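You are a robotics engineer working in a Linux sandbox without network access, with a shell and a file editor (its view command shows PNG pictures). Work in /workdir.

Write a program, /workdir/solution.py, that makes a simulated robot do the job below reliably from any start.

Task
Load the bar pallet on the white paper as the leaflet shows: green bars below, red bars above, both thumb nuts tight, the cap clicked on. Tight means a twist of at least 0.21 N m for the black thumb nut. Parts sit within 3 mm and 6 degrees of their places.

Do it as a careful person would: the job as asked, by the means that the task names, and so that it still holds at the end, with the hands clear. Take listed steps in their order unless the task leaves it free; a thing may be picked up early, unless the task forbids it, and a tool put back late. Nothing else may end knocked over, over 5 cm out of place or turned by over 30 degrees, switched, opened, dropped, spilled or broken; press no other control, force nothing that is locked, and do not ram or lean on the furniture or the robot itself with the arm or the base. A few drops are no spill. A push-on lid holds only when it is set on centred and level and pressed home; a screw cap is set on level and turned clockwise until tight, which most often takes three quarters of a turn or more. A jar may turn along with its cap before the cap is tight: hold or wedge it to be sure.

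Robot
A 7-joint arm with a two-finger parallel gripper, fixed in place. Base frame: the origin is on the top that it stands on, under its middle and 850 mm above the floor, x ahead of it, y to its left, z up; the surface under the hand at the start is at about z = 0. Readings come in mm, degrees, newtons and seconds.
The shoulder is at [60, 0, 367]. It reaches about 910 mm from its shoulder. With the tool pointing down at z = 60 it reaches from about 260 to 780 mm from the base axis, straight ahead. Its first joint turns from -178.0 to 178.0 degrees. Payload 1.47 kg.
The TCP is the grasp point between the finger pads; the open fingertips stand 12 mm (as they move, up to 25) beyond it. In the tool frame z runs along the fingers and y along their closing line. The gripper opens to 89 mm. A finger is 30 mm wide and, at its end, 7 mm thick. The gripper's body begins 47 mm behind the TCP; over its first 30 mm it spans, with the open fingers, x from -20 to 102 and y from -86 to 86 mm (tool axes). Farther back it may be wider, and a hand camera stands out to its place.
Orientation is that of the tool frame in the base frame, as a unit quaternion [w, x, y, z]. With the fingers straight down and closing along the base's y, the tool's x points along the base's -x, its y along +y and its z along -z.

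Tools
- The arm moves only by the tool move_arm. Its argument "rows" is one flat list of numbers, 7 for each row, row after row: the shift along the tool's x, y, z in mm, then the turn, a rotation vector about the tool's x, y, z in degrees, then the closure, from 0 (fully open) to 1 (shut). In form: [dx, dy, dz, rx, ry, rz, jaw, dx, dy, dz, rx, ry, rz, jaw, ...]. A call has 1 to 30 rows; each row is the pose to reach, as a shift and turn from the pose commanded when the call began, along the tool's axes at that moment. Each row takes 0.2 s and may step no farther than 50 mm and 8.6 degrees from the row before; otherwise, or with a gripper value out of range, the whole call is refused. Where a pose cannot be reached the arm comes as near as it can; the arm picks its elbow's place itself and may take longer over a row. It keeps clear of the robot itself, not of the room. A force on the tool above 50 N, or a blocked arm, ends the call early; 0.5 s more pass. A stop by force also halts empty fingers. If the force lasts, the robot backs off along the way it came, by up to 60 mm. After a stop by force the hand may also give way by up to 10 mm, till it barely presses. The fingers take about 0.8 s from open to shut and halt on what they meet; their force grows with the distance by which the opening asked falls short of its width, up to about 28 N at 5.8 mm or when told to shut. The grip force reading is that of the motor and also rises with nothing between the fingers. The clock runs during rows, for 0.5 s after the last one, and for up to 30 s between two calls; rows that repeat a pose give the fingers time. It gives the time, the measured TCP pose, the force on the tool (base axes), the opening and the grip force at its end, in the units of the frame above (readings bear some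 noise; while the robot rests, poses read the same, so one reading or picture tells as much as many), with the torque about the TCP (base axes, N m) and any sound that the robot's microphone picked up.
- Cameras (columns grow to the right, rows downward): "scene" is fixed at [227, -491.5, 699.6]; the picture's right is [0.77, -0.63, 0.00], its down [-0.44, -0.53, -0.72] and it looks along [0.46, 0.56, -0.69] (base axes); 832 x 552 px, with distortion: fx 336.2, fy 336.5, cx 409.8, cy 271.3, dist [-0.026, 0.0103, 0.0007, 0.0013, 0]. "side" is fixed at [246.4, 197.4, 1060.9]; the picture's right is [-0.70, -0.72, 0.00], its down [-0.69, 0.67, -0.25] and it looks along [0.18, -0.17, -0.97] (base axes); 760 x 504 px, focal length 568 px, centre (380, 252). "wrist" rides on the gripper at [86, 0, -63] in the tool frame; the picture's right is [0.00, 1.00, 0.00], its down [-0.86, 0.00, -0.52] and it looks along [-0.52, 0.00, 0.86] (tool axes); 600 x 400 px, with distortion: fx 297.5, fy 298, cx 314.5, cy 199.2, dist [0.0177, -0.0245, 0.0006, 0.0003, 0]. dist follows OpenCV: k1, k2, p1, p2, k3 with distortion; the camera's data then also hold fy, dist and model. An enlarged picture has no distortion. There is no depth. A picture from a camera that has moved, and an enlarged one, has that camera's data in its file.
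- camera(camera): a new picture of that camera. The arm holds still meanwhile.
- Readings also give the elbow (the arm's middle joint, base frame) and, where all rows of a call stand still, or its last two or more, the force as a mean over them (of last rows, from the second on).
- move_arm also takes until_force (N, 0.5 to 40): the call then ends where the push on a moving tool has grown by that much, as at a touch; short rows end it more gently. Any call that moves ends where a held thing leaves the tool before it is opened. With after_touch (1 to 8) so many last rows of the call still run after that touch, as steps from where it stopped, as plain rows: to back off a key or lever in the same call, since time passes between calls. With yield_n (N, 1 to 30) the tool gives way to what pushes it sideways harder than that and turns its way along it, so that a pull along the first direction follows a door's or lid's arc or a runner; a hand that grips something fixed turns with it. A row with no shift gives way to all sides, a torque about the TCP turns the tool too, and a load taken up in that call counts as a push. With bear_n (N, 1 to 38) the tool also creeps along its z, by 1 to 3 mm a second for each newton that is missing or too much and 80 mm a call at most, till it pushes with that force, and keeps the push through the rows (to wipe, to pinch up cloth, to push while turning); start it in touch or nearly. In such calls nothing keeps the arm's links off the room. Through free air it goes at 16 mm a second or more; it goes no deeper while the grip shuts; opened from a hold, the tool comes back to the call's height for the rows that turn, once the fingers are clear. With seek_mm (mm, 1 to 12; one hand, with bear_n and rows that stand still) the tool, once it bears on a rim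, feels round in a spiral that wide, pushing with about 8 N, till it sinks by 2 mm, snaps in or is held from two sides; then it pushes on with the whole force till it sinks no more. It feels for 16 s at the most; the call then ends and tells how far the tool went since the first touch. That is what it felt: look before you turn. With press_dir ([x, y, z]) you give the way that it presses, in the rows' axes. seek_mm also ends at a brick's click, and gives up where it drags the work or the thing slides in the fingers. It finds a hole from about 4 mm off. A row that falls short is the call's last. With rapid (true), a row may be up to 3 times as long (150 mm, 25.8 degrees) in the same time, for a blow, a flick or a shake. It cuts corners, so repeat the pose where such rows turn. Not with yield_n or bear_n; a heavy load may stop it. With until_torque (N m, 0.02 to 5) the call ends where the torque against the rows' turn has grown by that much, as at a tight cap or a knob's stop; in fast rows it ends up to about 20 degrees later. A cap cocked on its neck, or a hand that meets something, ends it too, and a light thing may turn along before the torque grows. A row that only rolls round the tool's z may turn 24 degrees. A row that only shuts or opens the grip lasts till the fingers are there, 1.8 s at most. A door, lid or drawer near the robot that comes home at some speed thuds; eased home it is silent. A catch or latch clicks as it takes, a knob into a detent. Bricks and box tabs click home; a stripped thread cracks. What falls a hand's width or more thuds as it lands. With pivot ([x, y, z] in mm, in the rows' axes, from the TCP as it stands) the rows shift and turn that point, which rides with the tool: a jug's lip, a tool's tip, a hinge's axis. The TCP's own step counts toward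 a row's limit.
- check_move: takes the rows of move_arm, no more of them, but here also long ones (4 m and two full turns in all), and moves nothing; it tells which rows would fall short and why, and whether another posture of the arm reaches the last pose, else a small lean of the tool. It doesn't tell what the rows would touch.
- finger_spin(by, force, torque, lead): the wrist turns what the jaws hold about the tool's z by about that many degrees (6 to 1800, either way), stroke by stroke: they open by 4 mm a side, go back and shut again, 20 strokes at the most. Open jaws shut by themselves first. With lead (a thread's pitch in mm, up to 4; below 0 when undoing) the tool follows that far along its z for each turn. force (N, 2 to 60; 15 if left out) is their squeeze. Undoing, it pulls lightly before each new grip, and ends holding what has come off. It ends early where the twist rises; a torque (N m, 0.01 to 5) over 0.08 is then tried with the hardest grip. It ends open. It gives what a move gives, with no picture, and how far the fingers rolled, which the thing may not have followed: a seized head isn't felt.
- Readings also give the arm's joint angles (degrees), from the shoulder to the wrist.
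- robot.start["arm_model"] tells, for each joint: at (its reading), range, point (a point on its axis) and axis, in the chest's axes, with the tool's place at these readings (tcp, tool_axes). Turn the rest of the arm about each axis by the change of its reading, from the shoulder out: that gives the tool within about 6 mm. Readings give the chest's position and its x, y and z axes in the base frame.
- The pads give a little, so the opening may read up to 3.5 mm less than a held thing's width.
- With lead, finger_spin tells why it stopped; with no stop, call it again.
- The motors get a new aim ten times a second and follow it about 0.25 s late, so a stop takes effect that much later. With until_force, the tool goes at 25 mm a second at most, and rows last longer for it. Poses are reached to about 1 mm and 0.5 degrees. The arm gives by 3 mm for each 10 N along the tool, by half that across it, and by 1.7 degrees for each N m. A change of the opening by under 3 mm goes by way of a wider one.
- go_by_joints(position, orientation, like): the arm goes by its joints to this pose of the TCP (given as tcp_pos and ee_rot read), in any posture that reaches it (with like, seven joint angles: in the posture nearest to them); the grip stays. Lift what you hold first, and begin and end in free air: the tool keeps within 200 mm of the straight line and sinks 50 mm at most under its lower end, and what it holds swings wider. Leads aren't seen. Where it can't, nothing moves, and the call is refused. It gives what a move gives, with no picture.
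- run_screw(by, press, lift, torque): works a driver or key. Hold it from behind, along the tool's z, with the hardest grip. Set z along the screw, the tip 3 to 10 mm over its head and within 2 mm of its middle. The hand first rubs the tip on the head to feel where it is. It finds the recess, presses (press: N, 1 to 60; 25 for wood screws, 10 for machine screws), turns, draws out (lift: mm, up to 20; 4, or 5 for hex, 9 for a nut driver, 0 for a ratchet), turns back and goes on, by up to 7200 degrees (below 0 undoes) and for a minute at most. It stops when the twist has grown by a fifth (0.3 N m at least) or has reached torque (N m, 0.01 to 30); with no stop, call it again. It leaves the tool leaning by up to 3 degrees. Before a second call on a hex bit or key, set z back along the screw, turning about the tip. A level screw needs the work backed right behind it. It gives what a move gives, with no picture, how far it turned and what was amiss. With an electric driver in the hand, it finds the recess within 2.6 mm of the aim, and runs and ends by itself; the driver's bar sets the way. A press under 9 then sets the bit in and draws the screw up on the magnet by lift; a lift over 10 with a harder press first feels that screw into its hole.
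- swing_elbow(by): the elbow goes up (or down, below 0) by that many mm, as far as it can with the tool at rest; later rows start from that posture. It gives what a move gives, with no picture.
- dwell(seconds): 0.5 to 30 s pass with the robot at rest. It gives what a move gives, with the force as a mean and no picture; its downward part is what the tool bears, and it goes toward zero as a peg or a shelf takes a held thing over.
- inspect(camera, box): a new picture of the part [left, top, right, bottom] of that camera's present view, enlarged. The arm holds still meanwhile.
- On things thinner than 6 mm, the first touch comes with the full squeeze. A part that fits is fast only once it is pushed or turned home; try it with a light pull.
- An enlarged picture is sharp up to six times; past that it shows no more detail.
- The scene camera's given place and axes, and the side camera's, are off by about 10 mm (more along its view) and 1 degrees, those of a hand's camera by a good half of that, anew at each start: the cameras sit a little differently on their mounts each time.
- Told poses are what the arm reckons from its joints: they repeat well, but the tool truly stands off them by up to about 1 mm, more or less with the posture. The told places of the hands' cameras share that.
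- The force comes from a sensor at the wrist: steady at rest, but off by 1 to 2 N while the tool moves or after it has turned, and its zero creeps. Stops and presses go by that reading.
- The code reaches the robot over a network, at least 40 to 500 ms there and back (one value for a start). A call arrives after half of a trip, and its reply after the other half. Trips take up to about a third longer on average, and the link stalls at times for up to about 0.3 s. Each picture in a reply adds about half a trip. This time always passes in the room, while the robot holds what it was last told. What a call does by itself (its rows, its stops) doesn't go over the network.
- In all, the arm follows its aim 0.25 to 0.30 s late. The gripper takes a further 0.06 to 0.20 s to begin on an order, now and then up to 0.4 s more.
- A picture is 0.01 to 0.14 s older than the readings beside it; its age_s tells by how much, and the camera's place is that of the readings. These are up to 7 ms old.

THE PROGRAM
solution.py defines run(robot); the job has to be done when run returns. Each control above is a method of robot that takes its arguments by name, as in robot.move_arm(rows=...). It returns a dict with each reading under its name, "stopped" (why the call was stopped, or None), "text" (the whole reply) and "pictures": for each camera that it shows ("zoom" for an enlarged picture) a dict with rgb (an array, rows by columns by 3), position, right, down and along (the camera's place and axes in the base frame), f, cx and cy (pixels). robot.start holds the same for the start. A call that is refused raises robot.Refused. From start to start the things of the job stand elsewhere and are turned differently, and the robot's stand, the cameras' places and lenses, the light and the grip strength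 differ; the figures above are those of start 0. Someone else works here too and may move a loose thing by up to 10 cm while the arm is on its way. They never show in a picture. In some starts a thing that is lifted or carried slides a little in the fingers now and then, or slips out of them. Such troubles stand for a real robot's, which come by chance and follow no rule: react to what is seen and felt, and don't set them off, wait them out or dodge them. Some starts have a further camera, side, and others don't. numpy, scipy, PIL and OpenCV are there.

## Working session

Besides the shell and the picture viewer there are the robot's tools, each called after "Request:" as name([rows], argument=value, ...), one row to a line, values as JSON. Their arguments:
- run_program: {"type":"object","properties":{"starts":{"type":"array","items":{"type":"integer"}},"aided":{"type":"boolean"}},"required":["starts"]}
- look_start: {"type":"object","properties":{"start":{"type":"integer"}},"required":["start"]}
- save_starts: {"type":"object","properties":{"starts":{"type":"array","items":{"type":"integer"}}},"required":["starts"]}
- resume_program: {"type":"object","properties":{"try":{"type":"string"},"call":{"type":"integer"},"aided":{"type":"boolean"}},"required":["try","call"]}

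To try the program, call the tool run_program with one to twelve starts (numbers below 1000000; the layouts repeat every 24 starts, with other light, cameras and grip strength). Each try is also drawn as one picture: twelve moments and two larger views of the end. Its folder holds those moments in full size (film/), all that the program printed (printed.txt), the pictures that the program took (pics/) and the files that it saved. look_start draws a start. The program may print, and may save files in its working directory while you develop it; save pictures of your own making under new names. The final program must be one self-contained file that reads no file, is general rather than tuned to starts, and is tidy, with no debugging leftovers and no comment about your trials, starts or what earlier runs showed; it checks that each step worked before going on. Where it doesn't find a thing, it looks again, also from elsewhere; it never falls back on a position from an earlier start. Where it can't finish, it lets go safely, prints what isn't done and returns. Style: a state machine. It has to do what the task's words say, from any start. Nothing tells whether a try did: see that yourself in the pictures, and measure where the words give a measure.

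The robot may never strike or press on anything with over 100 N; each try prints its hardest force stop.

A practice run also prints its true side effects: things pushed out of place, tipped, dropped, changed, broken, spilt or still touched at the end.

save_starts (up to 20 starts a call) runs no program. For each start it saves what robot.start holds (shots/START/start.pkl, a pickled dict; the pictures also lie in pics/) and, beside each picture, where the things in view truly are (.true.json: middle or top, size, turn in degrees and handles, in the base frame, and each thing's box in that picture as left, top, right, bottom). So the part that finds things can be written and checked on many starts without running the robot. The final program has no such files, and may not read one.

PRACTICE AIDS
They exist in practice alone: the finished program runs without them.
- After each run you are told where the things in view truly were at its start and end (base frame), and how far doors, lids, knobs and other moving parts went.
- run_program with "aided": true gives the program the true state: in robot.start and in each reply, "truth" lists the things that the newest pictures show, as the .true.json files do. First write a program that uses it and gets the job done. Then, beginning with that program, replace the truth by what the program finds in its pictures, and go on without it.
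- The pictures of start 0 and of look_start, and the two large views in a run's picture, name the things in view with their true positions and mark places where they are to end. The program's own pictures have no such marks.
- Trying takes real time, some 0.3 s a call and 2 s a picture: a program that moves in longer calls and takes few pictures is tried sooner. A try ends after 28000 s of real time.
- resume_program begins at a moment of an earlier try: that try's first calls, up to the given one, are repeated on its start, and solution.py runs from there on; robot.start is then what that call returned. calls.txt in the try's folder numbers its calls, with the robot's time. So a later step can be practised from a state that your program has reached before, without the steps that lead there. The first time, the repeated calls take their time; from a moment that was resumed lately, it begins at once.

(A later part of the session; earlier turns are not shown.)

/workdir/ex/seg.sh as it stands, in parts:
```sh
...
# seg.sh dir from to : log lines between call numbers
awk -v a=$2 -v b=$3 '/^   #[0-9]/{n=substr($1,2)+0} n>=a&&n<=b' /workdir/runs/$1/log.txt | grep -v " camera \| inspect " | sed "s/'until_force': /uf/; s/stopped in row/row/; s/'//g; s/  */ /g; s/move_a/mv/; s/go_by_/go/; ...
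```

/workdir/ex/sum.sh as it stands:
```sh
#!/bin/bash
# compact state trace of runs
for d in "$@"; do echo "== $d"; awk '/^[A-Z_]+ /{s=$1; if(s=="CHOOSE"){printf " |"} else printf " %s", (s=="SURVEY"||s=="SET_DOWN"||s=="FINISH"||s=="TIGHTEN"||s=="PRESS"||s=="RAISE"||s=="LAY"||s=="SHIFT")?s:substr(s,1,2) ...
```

Request:
run_program(starts=[30,32,36,40,45,38,25])

```text
start 30: the program ran to its end; ended at 355 s after 221 calls; force stops 0; side effects: none; picture: runs/018_start30/film.png
truly, at the start (base frame, mm): green anodised bar middle [325.0, -23.0, 17.0], turned -51.0 degrees; green anodised bar middle [431.0, -306.0, 13.0], turned -67.0 degrees; green anodised bar middle [392.0, -89.0, 17.0], turned -45.0 degrees; green anodised bar middle [427.0, -124.0, 17.0], turned -47.0 degrees; green anodised bar middle [588.0, -166.0, 13.0], turned -146.0 degrees; red anodised bar middle [597.0, 96.0, 13.0], turned 75.0 degrees; red anodised bar middle [450.0, 39.0, 17.0], turned -45.0 degrees; red anodised bar middle [485.0, 4.0, 17.0], turned -45.0 degrees; red anodised bar middle [716.0, -8.0, 13.0], turned -42.0 degrees; red anodised bar middle [556.0, -66.0, 17.0], turned -46.0 degrees; yellow divider middle [301.0, 441.0, 22.0], turned -47.0 degrees; white strap middle [472.0, 259.0, 20.0], turned -47.0 degrees; black thumb nut middle [334.0, 181.0, 9.0], turned -74.0 degrees; black thumb nut middle [275.0, 253.0, 8.0], turned -24.0 degrees; blue cap middle [174.0, 370.0, 9.0], turned -117.0 degrees; bar tray middle [438.0, -42.0, 5.0], turned -45.0 degrees
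truly, at the end (base frame, mm): green anodised bar middle [325.0, -23.0, 17.0], turned -51.0 degrees; green anodised bar middle [455.0, -298.0, 13.0], turned -64.0 degrees; green anodised bar middle [392.0, -89.0, 17.0], turned -45.0 degrees; green anodised bar middle [428.0, -123.0, 17.0], turned -47.0 degrees; green anodised bar middle [588.0, -166.0, 13.0], turned -146.0 degrees; red anodised bar middle [597.0, 96.0, 13.0], turned 75.0 degrees; red anodised bar middle [451.0, 39.0, 17.0], turned -45.0 degrees; red anodised bar middle [485.0, 4.0, 17.0], turned -45.0 degrees; red anodised bar middle [716.0, -8.0, 13.0], turned -42.0 degrees; red anodised bar middle [556.0, -66.0, 17.0], turned -46.0 degrees; yellow divider middle [301.0, 441.0, 22.0], turned -47.0 degrees; white strap middle [472.0, 259.0, 20.0], turned -47.0 degrees; black thumb nut middle [333.0, 181.0, 8.0], turned -73.0 degrees; black thumb nut middle [516.0, -230.0, 8.0], turned 140.0 degrees; blue cap middle [174.0, 370.0, 9.0], turned -117.0 degrees; bar pallet middle [354.0, -281.0, 62.0], turned -73.0 degrees
truly, parts that move: feeder ram slides from 0 (shut) to 124 (open) mm: 0 at the start, 0 to 0 on the way, 0 at the end
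Not done. Still to put on: 5 x green, 1 x divider, 5 x red, 1 x strap, 2 x nut, 1 x cap

start 32: the program ran to its end; ended at 465 s after 252 calls; force stops 0; side effects: none; picture: runs/018_start32/film.png
truly, at the start (base frame, mm): green anodised bar middle [327.0, -23.0, 17.0], turned -53.0 degrees; green anodised bar middle [356.0, -54.0, 17.0], turned -46.0 degrees; green anodised bar middle [383.0, -283.0, 13.0], turned 176.0 degrees; green anodised bar middle [427.0, -124.0, 17.0], turned -47.0 degrees; green anodised bar middle [491.0, -136.0, 17.0], turned -45.0 degrees; red anodised bar middle [414.0, 75.0, 16.0], turned -46.0 degrees; red anodised bar middle [411.0, 212.0, 21.0], turned -56.0 degrees; red anodised bar middle [485.0, 4.0, 17.0], turned -45.0 degrees; red anodised bar middle [520.0, -31.0, 17.0], turned -43.0 degrees; red anodised bar middle [613.0, -148.0, 13.0], turned -78.0 degrees; yellow divider middle [282.0, 443.0, 22.0], turned -45.0 degrees; white strap middle [499.0, 306.0, 12.0], turned -45.0 degrees; black thumb nut middle [432.0, 185.0, 16.0], turned -152.0 degrees; black thumb nut middle [616.0, 109.0, 8.0], turned -5.0 degrees; blue cap middle [118.0, 312.0, 9.0], turned -45.0 degrees; desk computer middle [741.0, -284.0, 224.0], turned -45.0 degrees
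truly, at the end (base frame, mm): green anodised bar middle [327.0, -22.0, 17.0], turned -54.0 degrees; green anodised bar middle [356.0, -54.0, 17.0], turned -46.0 degrees; green anodised bar middle [294.0, 169.0, 13.0], turned 170.0 degrees; green anodised bar middle [427.0, -124.0, 17.0], turned -47.0 degrees; green anodised bar middle [491.0, -137.0, 17.0], turned -45.0 degrees; red anodised bar middle [414.0, 75.0, 17.0], turned -46.0 degrees; red anodised bar middle [411.0, 213.0, 21.0], turned -56.0 degrees; red anodised bar middle [485.0, 4.0, 17.0], turned -45.0 degrees; red anodised bar middle [520.0, -31.0, 17.0], turned -43.0 degrees; red anodised bar middle [613.0, -148.0, 13.0], turned -78.0 degrees; yellow divider middle [282.0, 443.0, 22.0], turned -45.0 degrees; white strap middle [499.0, 306.0, 12.0], turned -45.0 degrees; black thumb nut middle [432.0, 185.0, 16.0], turned -152.0 degrees; black thumb nut middle [616.0, 109.0, 8.0], turned -5.0 degrees; blue cap middle [118.0, 312.0, 9.0], turned -45.0 degrees; bar pallet middle [224.0, -200.0, 39.0], turned -47.0 degrees
truly, parts that move: feeder ram slides from 0 (shut) to 124 (open) mm: 0 at the start, 0 to 0 on the way, 0 at the end
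Not done. Still to put on: 5 x green, 1 x divider, 5 x red, 1 x strap, 2 x nut, 1 x cap

start 36: the program ran to its end; ended at 418 s after 257 calls; force stops 0; side effects: none; picture: runs/018_start36/film.png
truly, at the start (base frame, mm): green anodised bar middle [321.0, -18.0, 17.0], turned -44.0 degrees; green anodised bar middle [356.0, -54.0, 17.0], turned -46.0 degrees; green anodised bar middle [539.0, -198.0, 13.0], turned 161.0 degrees; green anodised bar middle [465.0, -156.0, 17.0], turned -56.0 degrees; green anodised bar middle [697.0, -23.0, 13.0], turned -178.0 degrees; red anodised bar middle [416.0, 74.0, 16.0], turned -46.0 degrees; red anodised bar middle [450.0, 40.0, 17.0], turned -44.0 degrees; red anodised bar middle [485.0, 4.0, 17.0], turned -45.0 degrees; red anodised bar middle [520.0, -31.0, 17.0], turned -43.0 degrees; red anodised bar middle [615.0, 83.0, 13.0], turned -131.0 degrees; yellow divider middle [281.0, 444.0, 22.0], turned -45.0 degrees; white strap middle [458.0, 267.0, 20.0], turned -45.0 degrees; black thumb nut middle [322.0, 251.0, 8.0], turned -97.0 degrees; black thumb nut middle [109.0, 310.0, 8.0], turned -29.0 degrees; blue cap middle [337.0, 214.0, 10.0], turned -136.0 degrees; bar pallet middle [309.0, 95.0, 52.0], turned -33.0 degrees
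truly, at the end (base frame, mm): green anodised bar middle [325.0, -22.0, 17.0], turned -49.0 degrees; green anodised bar middle [357.0, -54.0, 17.0], turned -46.0 degrees; green anodised bar middle [539.0, -198.0, 13.0], turned 161.0 degrees; green anodised bar middle [465.0, -156.0, 17.0], turned -56.0 degrees; green anodised bar middle [697.0, -23.0, 13.0], turned -178.0 degrees; red anodised bar middle [419.0, 70.0, 17.0], turned -44.0 degrees; red anodised bar middle [450.0, 40.0, 17.0], turned -44.0 degrees; red anodised bar middle [485.0, 4.0, 17.0], turned -45.0 degrees; red anodised bar middle [521.0, -31.0, 17.0], turned -43.0 degrees; red anodised bar middle [615.0, 83.0, 13.0], turned -131.0 degrees; yellow divider middle [282.0, 444.0, 22.0], turned -45.0 degrees; white strap middle [459.0, 268.0, 20.0], turned -45.0 degrees; black thumb nut middle [412.0, -114.0, 12.0], turned 139.0 degrees; black thumb nut middle [109.0, 310.0, 8.0], turned -29.0 degrees; blue cap middle [146.0, 381.0, 9.0], turned 4.0 degrees; bar pallet middle [183.0, 175.0, 39.0], turned -53.0 degrees
truly, parts that move: feeder ram slides from 0 (shut) to 124 (open) mm: 0 at the start, 0 to 0 on the way, 0 at the end
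Not done. Still to put on: 5 x green, 1 x divider, 5 x red, 1 x strap, 2 x nut, 1 x cap

start 40: the program ran to its end; ended at 351 s after 201 calls; force stops 1, the hardest at 55 N; side effects: none; picture: runs/018_start40/film.png
truly, at the start (base frame, mm): green anodised bar middle [296.0, -39.0, 17.0], turned -44.0 degrees; green anodised bar middle [547.0, -190.0, 13.0], turned 114.0 degrees; green anodised bar middle [366.0, -111.0, 17.0], turned -45.0 degrees; green anodised bar middle [401.0, -146.0, 17.0], turned -47.0 degrees; green anodised bar middle [436.0, -182.0, 17.0], turned -44.0 degrees; red anodised bar middle [391.0, 53.0, 16.0], turned -47.0 degrees; red anodised bar middle [425.0, 18.0, 17.0], turned -44.0 degrees; red anodised bar middle [460.0, -18.0, 17.0], turned -45.0 degrees; red anodised bar middle [282.0, 249.0, 13.0], turned 95.0 degrees; red anodised bar middle [664.0, -63.0, 13.0], turned -136.0 degrees; yellow divider middle [282.0, 445.0, 22.0], turned -45.0 degrees; white strap middle [459.0, 268.0, 20.0], turned -45.0 degrees; black thumb nut middle [207.0, 428.0, 16.0], turned -89.0 degrees; black thumb nut middle [549.0, 70.0, 8.0], turned 100.0 degrees; blue cap middle [346.0, 233.0, 9.0], turned 21.0 degrees; pallet leaflet middle [565.0, 389.0, 133.0], turned -46.0 degrees
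truly, at the end (base frame, mm): green anodised bar middle [296.0, -40.0, 17.0], turned -45.0 degrees; green anodised bar middle [547.0, -190.0, 13.0], turned 114.0 degrees; green anodised bar middle [366.0, -111.0, 17.0], turned -46.0 degrees; green anodised bar middle [401.0, -147.0, 17.0], turned -48.0 degrees; green anodised bar middle [436.0, -182.0, 17.0], turned -45.0 degrees; red anodised bar middle [391.0, 53.0, 17.0], turned -47.0 degrees; red anodised bar middle [425.0, 17.0, 17.0], turned -45.0 degrees; red anodised bar middle [461.0, -18.0, 17.0], turned -46.0 degrees; red anodised bar middle [130.0, 323.0, 13.0], turned 123.0 degrees; red anodised bar middle [664.0, -63.0, 13.0], turned -136.0 degrees; yellow divider middle [282.0, 445.0, 22.0], turned -45.0 degrees; white strap middle [459.0, 268.0, 20.0], turned -45.0 degrees; black thumb nut middle [207.0, 428.0, 16.0], turned -89.0 degrees; black thumb nut middle [549.0, 70.0, 8.0], turned 100.0 degrees; blue cap middle [336.0, 248.0, 9.0], turned 20.0 degrees; feeder ram middle [188.0, 595.0, 75.0], slid to 0.0 (shut 0.0, open 124.0)
truly, parts that move: feeder ram slides from 0 (shut) to 124 (open) mm: 0 at the start, 0 to 0 on the way, 0 at the end
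Not done. Still to put on: 5 x green, 1 x divider, 5 x red, 1 x strap, 2 x nut, 1 x cap

start 45: the program ran to its end; ended at 308 s after 136 calls; force stops 0; side effects: none; picture: runs/018_start45/film.png
truly, at the start (base frame, mm): green anodised bar middle [321.0, -18.0, 17.0], turned -44.0 degrees; green anodised bar middle [356.0, -54.0, 17.0], turned -46.0 degrees; green anodised bar middle [392.0, -89.0, 17.0], turned -45.0 degrees; green anodised bar middle [427.0, -124.0, 17.0], turned -47.0 degrees; green anodised bar middle [343.0, -237.0, 13.0], turned 65.0 degrees; red anodised bar middle [416.0, 75.0, 16.0], turned -45.0 degrees; red anodised bar middle [609.0, 116.0, 13.0], turned 63.0 degrees; red anodised bar middle [485.0, 4.0, 17.0], turned -45.0 degrees; red anodised bar middle [520.0, -31.0, 17.0], turned -43.0 degrees; red anodised bar middle [586.0, -176.0, 13.0], turned 125.0 degrees; yellow divider middle [297.0, 448.0, 22.0], turned -45.0 degrees; white strap middle [475.0, 272.0, 20.0], turned -45.0 degrees; black thumb nut middle [225.0, 309.0, 8.0], turned 157.0 degrees; black thumb nut middle [354.0, 254.0, 13.0], turned 177.0 degrees; blue cap middle [353.0, 573.0, 9.0], turned 129.0 degrees; bar pallet middle [318.0, 89.0, 53.0], turned -36.0 degrees
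truly, at the end (base frame, mm): green anodised bar middle [321.0, -18.0, 17.0], turned -44.0 degrees; green anodised bar middle [356.0, -54.0, 17.0], turned -46.0 degrees; green anodised bar middle [392.0, -89.0, 17.0], turned -45.0 degrees; green anodised bar middle [427.0, -124.0, 17.0], turned -47.0 degrees; green anodised bar middle [343.0, -237.0, 13.0], turned 65.0 degrees; red anodised bar middle [416.0, 75.0, 17.0], turned -45.0 degrees; red anodised bar middle [609.0, 116.0, 13.0], turned 63.0 degrees; red anodised bar middle [485.0, 4.0, 17.0], turned -45.0 degrees; red anodised bar middle [521.0, -31.0, 17.0], turned -43.0 degrees; red anodised bar middle [586.0, -176.0, 13.0], turned 125.0 degrees; yellow divider middle [312.0, 445.0, 22.0], turned -45.0 degrees; white strap middle [475.0, 272.0, 20.0], turned -45.0 degrees; black thumb nut middle [240.0, 307.0, 9.0], turned 157.0 degrees; black thumb nut middle [354.0, 254.0, 13.0], turned 177.0 degrees; blue cap middle [353.0, 573.0, 9.0], turned 129.0 degrees; sheet of paper middle [207.0, 130.0, 1.0], its own corners [[35.0, 171.0, 0.0], [211.0, -46.0, 0.0], [379.0, 90.0, 0.0], [203.0, 306.0, 9.0]], 100% lying open
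Not done. Still to put on: 5 x green, 1 x divider, 5 x red, 1 x strap, 2 x nut, 1 x cap

start 38: the program ran to its end; ended at 67 s after 42 calls; force stops 0; side effects: none; picture: runs/018_start38/film.png
truly, at the start (base frame, mm): green anodised bar middle [194.0, -109.0, 17.0], turned -134.0 degrees; green anodised bar middle [158.0, -144.0, 17.0], turned -136.0 degrees; green anodised bar middle [123.0, -180.0, 17.0], turned -135.0 degrees; green anodised bar middle [88.0, -215.0, 17.0], turned -137.0 degrees; green anodised bar middle [52.0, -250.0, 17.0], turned -134.0 degrees; red anodised bar middle [287.0, -202.0, 17.0], turned -136.0 degrees; red anodised bar middle [252.0, -238.0, 17.0], turned -134.0 degrees; red anodised bar middle [173.0, -322.0, 17.0], turned 179.0 degrees; red anodised bar middle [280.0, -448.0, 13.0], turned -40.0 degrees; red anodised bar middle [16.0, -354.0, 13.0], turned 170.0 degrees; yellow divider middle [656.0, -69.0, 22.0], turned -135.0 degrees; white strap middle [479.0, -246.0, 20.0], turned -135.0 degrees; black thumb nut middle [477.0, -36.0, 8.0], turned 47.0 degrees; black thumb nut middle [394.0, -155.0, 8.0], turned -34.0 degrees; blue cap middle [485.0, 106.0, 9.0], turned -45.0 degrees; bar tray middle [170.0, -226.0, 5.0], turned -135.0 degrees
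truly, at the end (base frame, mm): green anodised bar middle [194.0, -109.0, 17.0], turned -134.0 degrees; green anodised bar middle [158.0, -144.0, 17.0], turned -136.0 degrees; green anodised bar middle [123.0, -180.0, 17.0], turned -135.0 degrees; green anodised bar middle [88.0, -215.0, 17.0], turned -137.0 degrees; green anodised bar middle [52.0, -250.0, 17.0], turned -134.0 degrees; red anodised bar middle [287.0, -202.0, 17.0], turned -136.0 degrees; red anodised bar middle [252.0, -238.0, 17.0], turned -134.0 degrees; red anodised bar middle [173.0, -322.0, 17.0], turned 179.0 degrees; red anodised bar middle [280.0, -448.0, 13.0], turned -40.0 degrees; red anodised bar middle [16.0, -354.0, 13.0], turned 170.0 degrees; yellow divider middle [656.0, -69.0, 22.0], turned -135.0 degrees; white strap middle [479.0, -246.0, 20.0], turned -135.0 degrees; black thumb nut middle [477.0, -36.0, 8.0], turned 47.0 degrees; black thumb nut middle [394.0, -155.0, 8.0], turned -34.0 degrees; blue cap middle [485.0, 106.0, 9.0], turned -45.0 degrees; bar pallet middle [353.0, 13.0, 46.0], turned -135.0 degrees
Not done. Still to put on: 5 x green, 1 x divider, 5 x red, 1 x strap, 2 x nut, 1 x cap

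start 25: the program ran to its end; ended at 111 s after 68 calls; force stops 0; side effects: none; picture: runs/018_start25/film.png
truly, at the start (base frame, mm): green anodised bar middle [354.0, -189.0, 17.0], turned 99.0 degrees; green anodised bar middle [214.0, -40.0, 17.0], turned -91.0 degrees; green anodised bar middle [214.0, -90.0, 17.0], turned -90.0 degrees; green anodised bar middle [214.0, -140.0, 17.0], turned -92.0 degrees; green anodised bar middle [214.0, -190.0, 17.0], turned -89.0 degrees; red anodised bar middle [370.0, 168.0, 13.0], turned 34.0 degrees; red anodised bar middle [346.0, -40.0, 17.0], turned -89.0 degrees; red anodised bar middle [561.0, -92.0, 13.0], turned 33.0 degrees; red anodised bar middle [505.0, -263.0, 13.0], turned -130.0 degrees; red anodised bar middle [219.0, -309.0, 13.0], turned 104.0 degrees; yellow divider middle [528.0, 352.0, 22.0], turned -91.0 degrees; white strap middle [525.0, 102.0, 20.0], turned -91.0 degrees; black thumb nut middle [458.0, 259.0, 16.0], turned -94.0 degrees; black thumb nut middle [345.0, 364.0, 8.0], turned -178.0 degrees; blue cap middle [456.0, 39.0, 17.0], turned 71.0 degrees; bar tray middle [280.0, -90.0, 5.0], turned -90.0 degrees
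truly, at the end (base frame, mm): green anodised bar middle [354.0, -189.0, 17.0], turned 99.0 degrees; green anodised bar middle [214.0, -40.0, 17.0], turned -91.0 degrees; green anodised bar middle [214.0, -90.0, 17.0], turned -90.0 degrees; green anodised bar middle [214.0, -140.0, 17.0], turned -92.0 degrees; green anodised bar middle [214.0, -190.0, 17.0], turned -89.0 degrees; red anodised bar middle [488.0, -139.0, 13.0], turned -153.0 degrees; red anodised bar middle [346.0, -40.0, 17.0], turned -89.0 degrees; red anodised bar middle [561.0, -92.0, 13.0], turned 33.0 degrees; red anodised bar middle [505.0, -263.0, 13.0], turned -130.0 degrees; red anodised bar middle [219.0, -309.0, 13.0], turned 104.0 degrees; yellow divider middle [528.0, 352.0, 22.0], turned -91.0 degrees; white strap middle [525.0, 102.0, 20.0], turned -91.0 degrees; black thumb nut middle [458.0, 259.0, 16.0], turned -94.0 degrees; black thumb nut middle [345.0, 364.0, 8.0], turned -178.0 degrees; blue cap middle [456.0, 39.0, 17.0], turned 71.0 degrees; bar pallet middle [262.0, 210.0, 46.0], turned -90.0 degrees
Not done. Still to put on: 5 x green, 1 x divider, 5 x red, 1 x strap, 2 x nut, 1 x cap
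```

```bash
cd /workdir; ex/sum.sh runs/018*; awk '/^RAISE/{c++} c==1' runs/018_start32/log.txt | grep -v "camera\|inspect\|^    [a-z]" | sed "s/'until_force': /uf/; s/stopped in row/row/; s/'//g; s/  */ /g; s/move_a/mv/; s/go_by_/go/; s/touchw.*/touch/" | cut -c1-170 | head -32
```

```text
== runs/018_start25
 SURVEY |r AP PI SET_DOWN | SHIFT |g TE FINISH
== runs/018_start30
 SURVEY |n AP PI SET_DOWN | RAISE LAY SURVEY | RAISE SURVEY |n AP PI SET_DOWN | RAISE LAY SURVEY | RAISE FINISH
== runs/018_start32
 SURVEY | RAISE LAY~ SURVEY |g AP PI AP |g AP PI SET_DOWN | RAISE LAY SURVEY | RAISE LAY SURVEY | RAISE LAY FINISH
== runs/018_start36
 SURVEY |n AP PI SET_DOWN SURVEY |n AP PI SET_DOWN | RAISE LAY SURVEY | RAISE LAY SURVEY |c AP PI SET_DOWN | RAISE LAY FINISH
== runs/018_start38
 SURVEY | SHIFT |g TE FINISH
== runs/018_start40
 SURVEY |r AP PI SET_DOWN | RAISE LAY SURVEY | RAISE LAY SURVEY | RAISE LAY!50N SURVEY | FINISH
== runs/018_start45
 SURVEY | RAISE LAY SURVEY | RAISE SURVEY | RAISE SURVEY | RAISE FINISH
RAISE 
 #29 58s go [381.6 23.5 225.8] F [0.3 0.6 1.2] o 88.8 [ 2 -20 3 155 1 45 96] 
 #30 60s go [306.9 138.9 226. ] F [0. 0.6 1. ] o 88.8 [ 32 -30 3 163 -10 47 96] 
 #33 63s mv [307.3 138.5 225.9] F [0.1 0.3 1.2] o 55.9 
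 #34 65s mv [310. 134.2 176.8] F [-0.1 0.3 1.4] o 55.9 
 #35 67s mv [313.7 128.1 137.1] F [-0.1 0.4 -0.6] o 55.9 {uf6} 
 #36 68s mv [315.1 129. 137.5] F [ 0.2 2.9 -0.1] o 22.7 
 #37 71s mv [366.5 169.4 159.1] F [-3.8 2.1 -2.9] o 15.9 
 #38 73s mv [367. 169.3 224.8] F [ -0.6 0.4 -12.9] o 15.9 
LAY pallet
 #39 75s mv [329.1 181.5 225.2] F [ -0.1 0.5 -12.8] o 15.9 
 #42 79s mv [368. 169.3 224.8] F [ 0.2 0.2 -12.8] o 15.9 
 #46 84s mv [406.7 156.9 224.7] F [ -0.3 0.2 -12.6] o 15.9 
 #50 92s go [382.3 -72.1 224.4] F [ -0.3 0.1 -12.7] o 15.9 [-13 -18 0 154 0 44 54] 
 #51 93s go [ 305.3 -290.3 224.8] F [ 0.4 0.1 -12.9] o 15.9 [-48 -8 -1 144 0 44 29] 
 #52 98s mv [ 303.8 -224.5 147.1] F [ -0.4 0.3 -13. ] o 14.9 
 #53 99s mv [ 302.6 -225.6 137.5] F [ 0.1 -0.6 -10.3] o 14.9 {uf8} STOP row 5: touch
 #54 101s mv [ 302.8 -225. 146.8] F [ -0.4 0.1 -11.7] o 14.9 
 #55 106s mv [328. -83.7 179.2] F [0.1 0.2 0.2] o 0.0 {wig: 1} STOP row 20: the held thing left the tool; the commanded pose is 
 #56 107s mv [328. -84. 178.9] F [0. 0.2 0.3] o 59.9 
 #57 108s mv [327.4 -83.9 188.8] F [-0.1 0.2 0.6] o 59.9 
 berth [245.9 181.9 0. ] y113.5 t0.0 pallet [349.5 141.2 77.2] y124.9 t56.2 cpu 6.8
SURVEY pallet
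 #58 109s mv [327.5 -83.9 188.9] F [-0.1 0.2 0.3] o 88.8 
 #59 111s go [381.7 -72.1 284.5] F [0.4 0.3 0.3] o 88.8 [-17 -12 9 136 -5 71 34] 
 #60 112s go [435. -60.7 380.5] F [0.2 0.1 0.7] o 88.8 [ -9 -19 0 127 0 72 0] 
 #64 120s go [435.2 -61. 380.4] F [-0.1 -0.2 -0.5] o 88.8 [ -8 -19 -1 127 0 72 -165] 
 #68 124s go [359.2 192. 380.7] F [-0.1 -0.6 -1.3] o 88.8 [ 30 -24 2 131 1 72 -160] 
 #69 127s go [284.8 444.3 380.6] F [ 0.2 -0.3 -1.9] o 88.8 [ 56 4 7 103 0 73 -165] 
 #73 132s go [283.4 445.4 211.1] F [ 0.1 -0.5 -1.6] o 88.8 [ 60 14 3 120 -1 46 -164] 
 #76 140s go [283.9 444.8 210. ] F [0.3 0. 0.2] o 88.8 [ 62 14 2 120 0 46 0] 
 #80 143s go [284.7 445.1 380.5] F [0.1 0.3 0.5] o 88.8 [ 60 4 3 104 0 72 0] 
```

```bash
cd /workdir && for s in 30 36 40 45; do echo == $s; awk '/^RAISE/{c++} /^SURVEY/{if(c==1)exit} c==1' runs/018_start$s/log.txt | grep -v "camera\|inspect\|^    [a-z]" | sed "s/'until_force': /uf/; s/stopped in row/row/; s/'//g; s/  */ /g; s/move_a/mv/; s/go_by_/go/; s/touchw.*/touch/; s/the commanded.*//" | awk '/ o 55| o 88/{next} /^LAY/{k=3;next} k>0{k--;next} {print}' | cut -c1-125 ; done; ls runs/018_start32/film | head -20
```

```text
== 30
RAISE nut
 #57 91s go [ 431.7 -105.3 200.4] F [0.3 0.2 0. ] o 44.8 [-15 -4 -1 144 0 39 -45] 
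 #58 94s go [378.2 89.7 224. ] F [0.3 0.3 0. ] o 44.8 [ 16 -18 -1 154 0 44 55] 
 #59 95s go [333.9 88.7 223.2] F [0.2 0.1 0.1] o 44.8 [ 14 -32 0 166 11 41 54] 
 #62 98s mv [334.2 88.9 223.4] F [-0.1 0.4 0.3] o 56.0 
 #63 99s mv [335.7 94.4 173.4] F [-0.1 0.3 0.3] o 56.0 
 #64 101s mv [338.7 100.8 133.4] F [0. 0.1 0. ] o 56.0 {uf6} 
 #65 103s mv [338.3 100.5 133.9] F [-0.7 -1. -0.1] o 20.4 
 #66 105s mv [390.1 146.2 154.6] F [ -0.6 -0.1 -11. ] o 16.0 
 #67 108s mv [390.7 146.5 224.3] F [ 0.4 0.5 -12.5] o 16.0 
 #78 123s go [377.5 -93.4 225.6] F [ 0.2 -0.1 -12.3] o 16.0 [-19 -18 3 154 1 44 42] 
 #79 124s go [ 274.7 -314.2 225.6] F [ 0.6 -0.3 -11.4] o 16.0 [-55 -8 0 144 0 44 17] 
 #80 128s mv [ 281.9 -258. 167.6] F [ 0. 0.1 -0.9] o 0.0 STOP row 15: the held thing left the tool; 
 #81 130s mv [ 281.8 -259.7 168.1] F [ 0.5 0.2 -0.4] o 60.4 
 #82 131s mv [ 281.3 -259.5 177.6] F [ 0.4 0.1 -0.4] o 60.4 
 berth [269. 161.1 0. ] y132.3 t0.0 pallet [364.3 128.7 73.2] y132.3 t56.7 cpu 4.8
== 36
RAISE nut
 #103 166s go [321.1 125.8 226.8] F [ 0.4 1.2 -0.7] o 44.8 [ 26 -28 0 161 0 47 -110] 
 #104 168s go [288.5 111.4 226.8] F [ 0.7 1.3 -0.9] o 44.8 [ 30 -42 1 170 -9 48 -110] 
 #107 170s mv [288.7 111.6 226.8] F [ 0.5 1.1 -0.8] o 56.0 
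 #108 172s mv [293.8 107.4 176.1] F [ 0.7 1.7 -1.3] o 56.0 
 #109 174s mv [298.9 104.3 136.7] F [-0.2 -0.3 0. ] o 56.0 {uf6} 
 #110 176s mv [298.7 104.2 136.8] F [-0.6 -0.9 0.7] o 22.4 
 #111 178s mv [332.3 160.4 158. ] F [-3.4 0.4 -3. ] o 16.0 
 #112 180s mv [332.9 160.9 224.6] F [ 0.2 0. -12.4] o 16.0 
 #122 198s mv [305.8 202.8 178.2] F [-0.5 -0.3 -0.1] o 0.0 STOP row 15: the held thing left the tool; 
 #123 200s mv [306.2 203.5 178.4] F [-0.4 -0.4 0.1] o 60.4 
 #124 200s mv [305.4 202.9 188.3] F [-0.3 -0.4 0. ] o 60.4 
 berth [234.7 200.9 0. ] y123.0 t0.0 pallet [326. 128.9 76.3] y147.0 t56.9 cpu 5.5
== 40
RAISE red
 #54 108s go [367. 298.6 200.1] F [0.2 0.4 0.4] o 38.4 [ 50 4 -6 136 0 41 -149] 
 #55 110s go [343.4 122.6 228.8] F [0.6 1.6 0.7] o 38.4 [ 24 -24 0 157 0 46 -80] 
 #56 111s go [314. 125.4 229.3] F [-0.2 1.5 0.3] o 38.4 [ 32 -30 1 162 -14 48 -80] 
 #59 114s mv [314.2 125.4 229.2] F [-0.1 1.4 0.6] o 56.4 
 #60 116s mv [318.6 118.1 178.4] F [0. 1.5 0.7] o 56.4 
 #61 118s mv [322.8 112. 139.1] F [ 0.3 -0.1 -0.2] o 56.4 {uf6} 
 #62 120s mv [322.6 112.1 139.4] F [ 1. 2.6 -0.2] o 22.3 
 #63 123s mv [376.1 148.8 160.7] F [-3.7 2.6 -2.7] o 16.1 
 #64 125s mv [377.3 149.1 224.2] F [ -0.2 0. -12.9] o 16.1 
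 #74 143s mv [380. 149.8 167.7] F [-0.7 1.1 -7.6] o 16.1 {uf10} STOP row 15: touch
 #75 145s mv [379.6 149.6 167.8] F [-0.9 -0.7 -0.4] o 60.8 
 #76 146s mv [380.5 149.1 176.3] F [ 0.1 -0.3 -0.1] o 60.5 
 berth [267.7 153.2 0. ] y121.8 t0.0 pallet [359. 120.7 79.5] y122.0 t56.3 cpu 5.2
== 45
RAISE 
 #34 76s mv [298. 108.2 227. ] F [0.5 0. 0.3] o 56.0 
 #35 78s mv [303. 103.7 176.6] F [0.3 0.1 0.1] o 56.0 
 #36 81s mv [308.5 100.7 136.9] F [ 0. 0.1 -0.4] o 56.0 {uf6} 
 #37 83s mv [308.5 100.6 137.3] F [-0.7 -1. 0.9] o 22.8 
 #38 86s mv [344.9 154.7 158.4] F [-2.2 0.5 -4.5] o 16.0 
 #39 88s mv [345.9 154.6 225.2] F [ 0.1 0. -12.5] o 16.0 
 #49 107s go [379.4 291.2 224.7] F [ -0.2 -0.4 -12.3] o 16.0 [ 29 1 14 134 0 45 154] 
 #50 109s go [119.4 374.9 226.9] F [ 3.5 -3.9 -7.6] o 16.0 [ 78 -8 3 144 0 44 154] 
 #51 114s mv [174.2 362. 167.8] F [16.6 -1.7 32.7] o 20.4 
 #52 115s mv [159.6 354.9 149.2] F [ 2.8 1. -0.5] o 60.3 
 #53 116s mv [158.5 353.9 157.2] F [ 1.2 1.5 -3.2] o 60.3 
 berth [269.7 151. 0. ] y143.2 t0.0 pallet [337.2 122.9 76.9] y143.4 t56.7 cpu 4.1
00_0s.png
01_18s.png
02_38s.png
03_71s.png
04_98s.png
05_127s.png
06_155s.png
07_196s.png
08_247s.png
09_321s.png
10_377s.png
11_465s.png
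```

```bash
cd /workdir && wc -l src/*.py && cat build.sh && ls ex runs | head -100
```

```text
     9 src/00_head.py
    90 src/10_geometry.py
   166 src/20_parts.py
   238 src/30_vision.py
   267 src/40_detect.py
   233 src/50_arm.py
   386 src/60_plan.py
   633 src/70_job.py
  2022 total
#!/bin/bash
cd /workdir; for f in src/*.py; do cat $f; echo; done | cat -s > /dev/null
if [ "$1" = final ]; then cat src/*.py > solution.py; else cat src/*.py ex/debug.py $@ > solution.py; fi
python3 -c "import ast;ast.parse(open('/workdir/solution.py').read())" && wc -l solution.py
ex:
b1.py
b2.py
b3.py
c1.py
c2.py
c3.py
d1.py
d2.py
d3.py
data.py
debug.py
e1.py
e2.py
e3.py
e4.py
e5.py
geo.py
h1.py
h2.py
h3.py
h4.py
h5.py
ins.sh
k1.py
lib0.py
m1.py
m2.py
map.py
mkres.py
nuttest.py
p1.py
q1.py
r1.py
s1.py
seg.sh
smoke.py
stop1.py
sub.py
sum.sh
t1.py
t2.py
t3.py
t4.py
t5.py
t6.py
tig.sh
v1.py
v2.py
v3.py
v4.py
v5.py
v6.py

runs:
003_start1
004_start4
005_start4
006_start4
007_start4
008_start4
009_start4
010_start0
011_start13
011_start2
011_start4
012_start10
012_start15
012_start2
012_start20
012_start3
012_start4
012_start5
012_start9
013_start20
014_start12
014_start13
014_start15
014_start16
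014_start17
014_start2
014_start21
014_start3
014_start5
014_start6
014_start8
014_start9
015_start12
015_start6
016_start0
016_start10
016_start11
016_start13
016_start14
016_start18
016_start19
016_start20
016_start22
016_start23
016_start4
```

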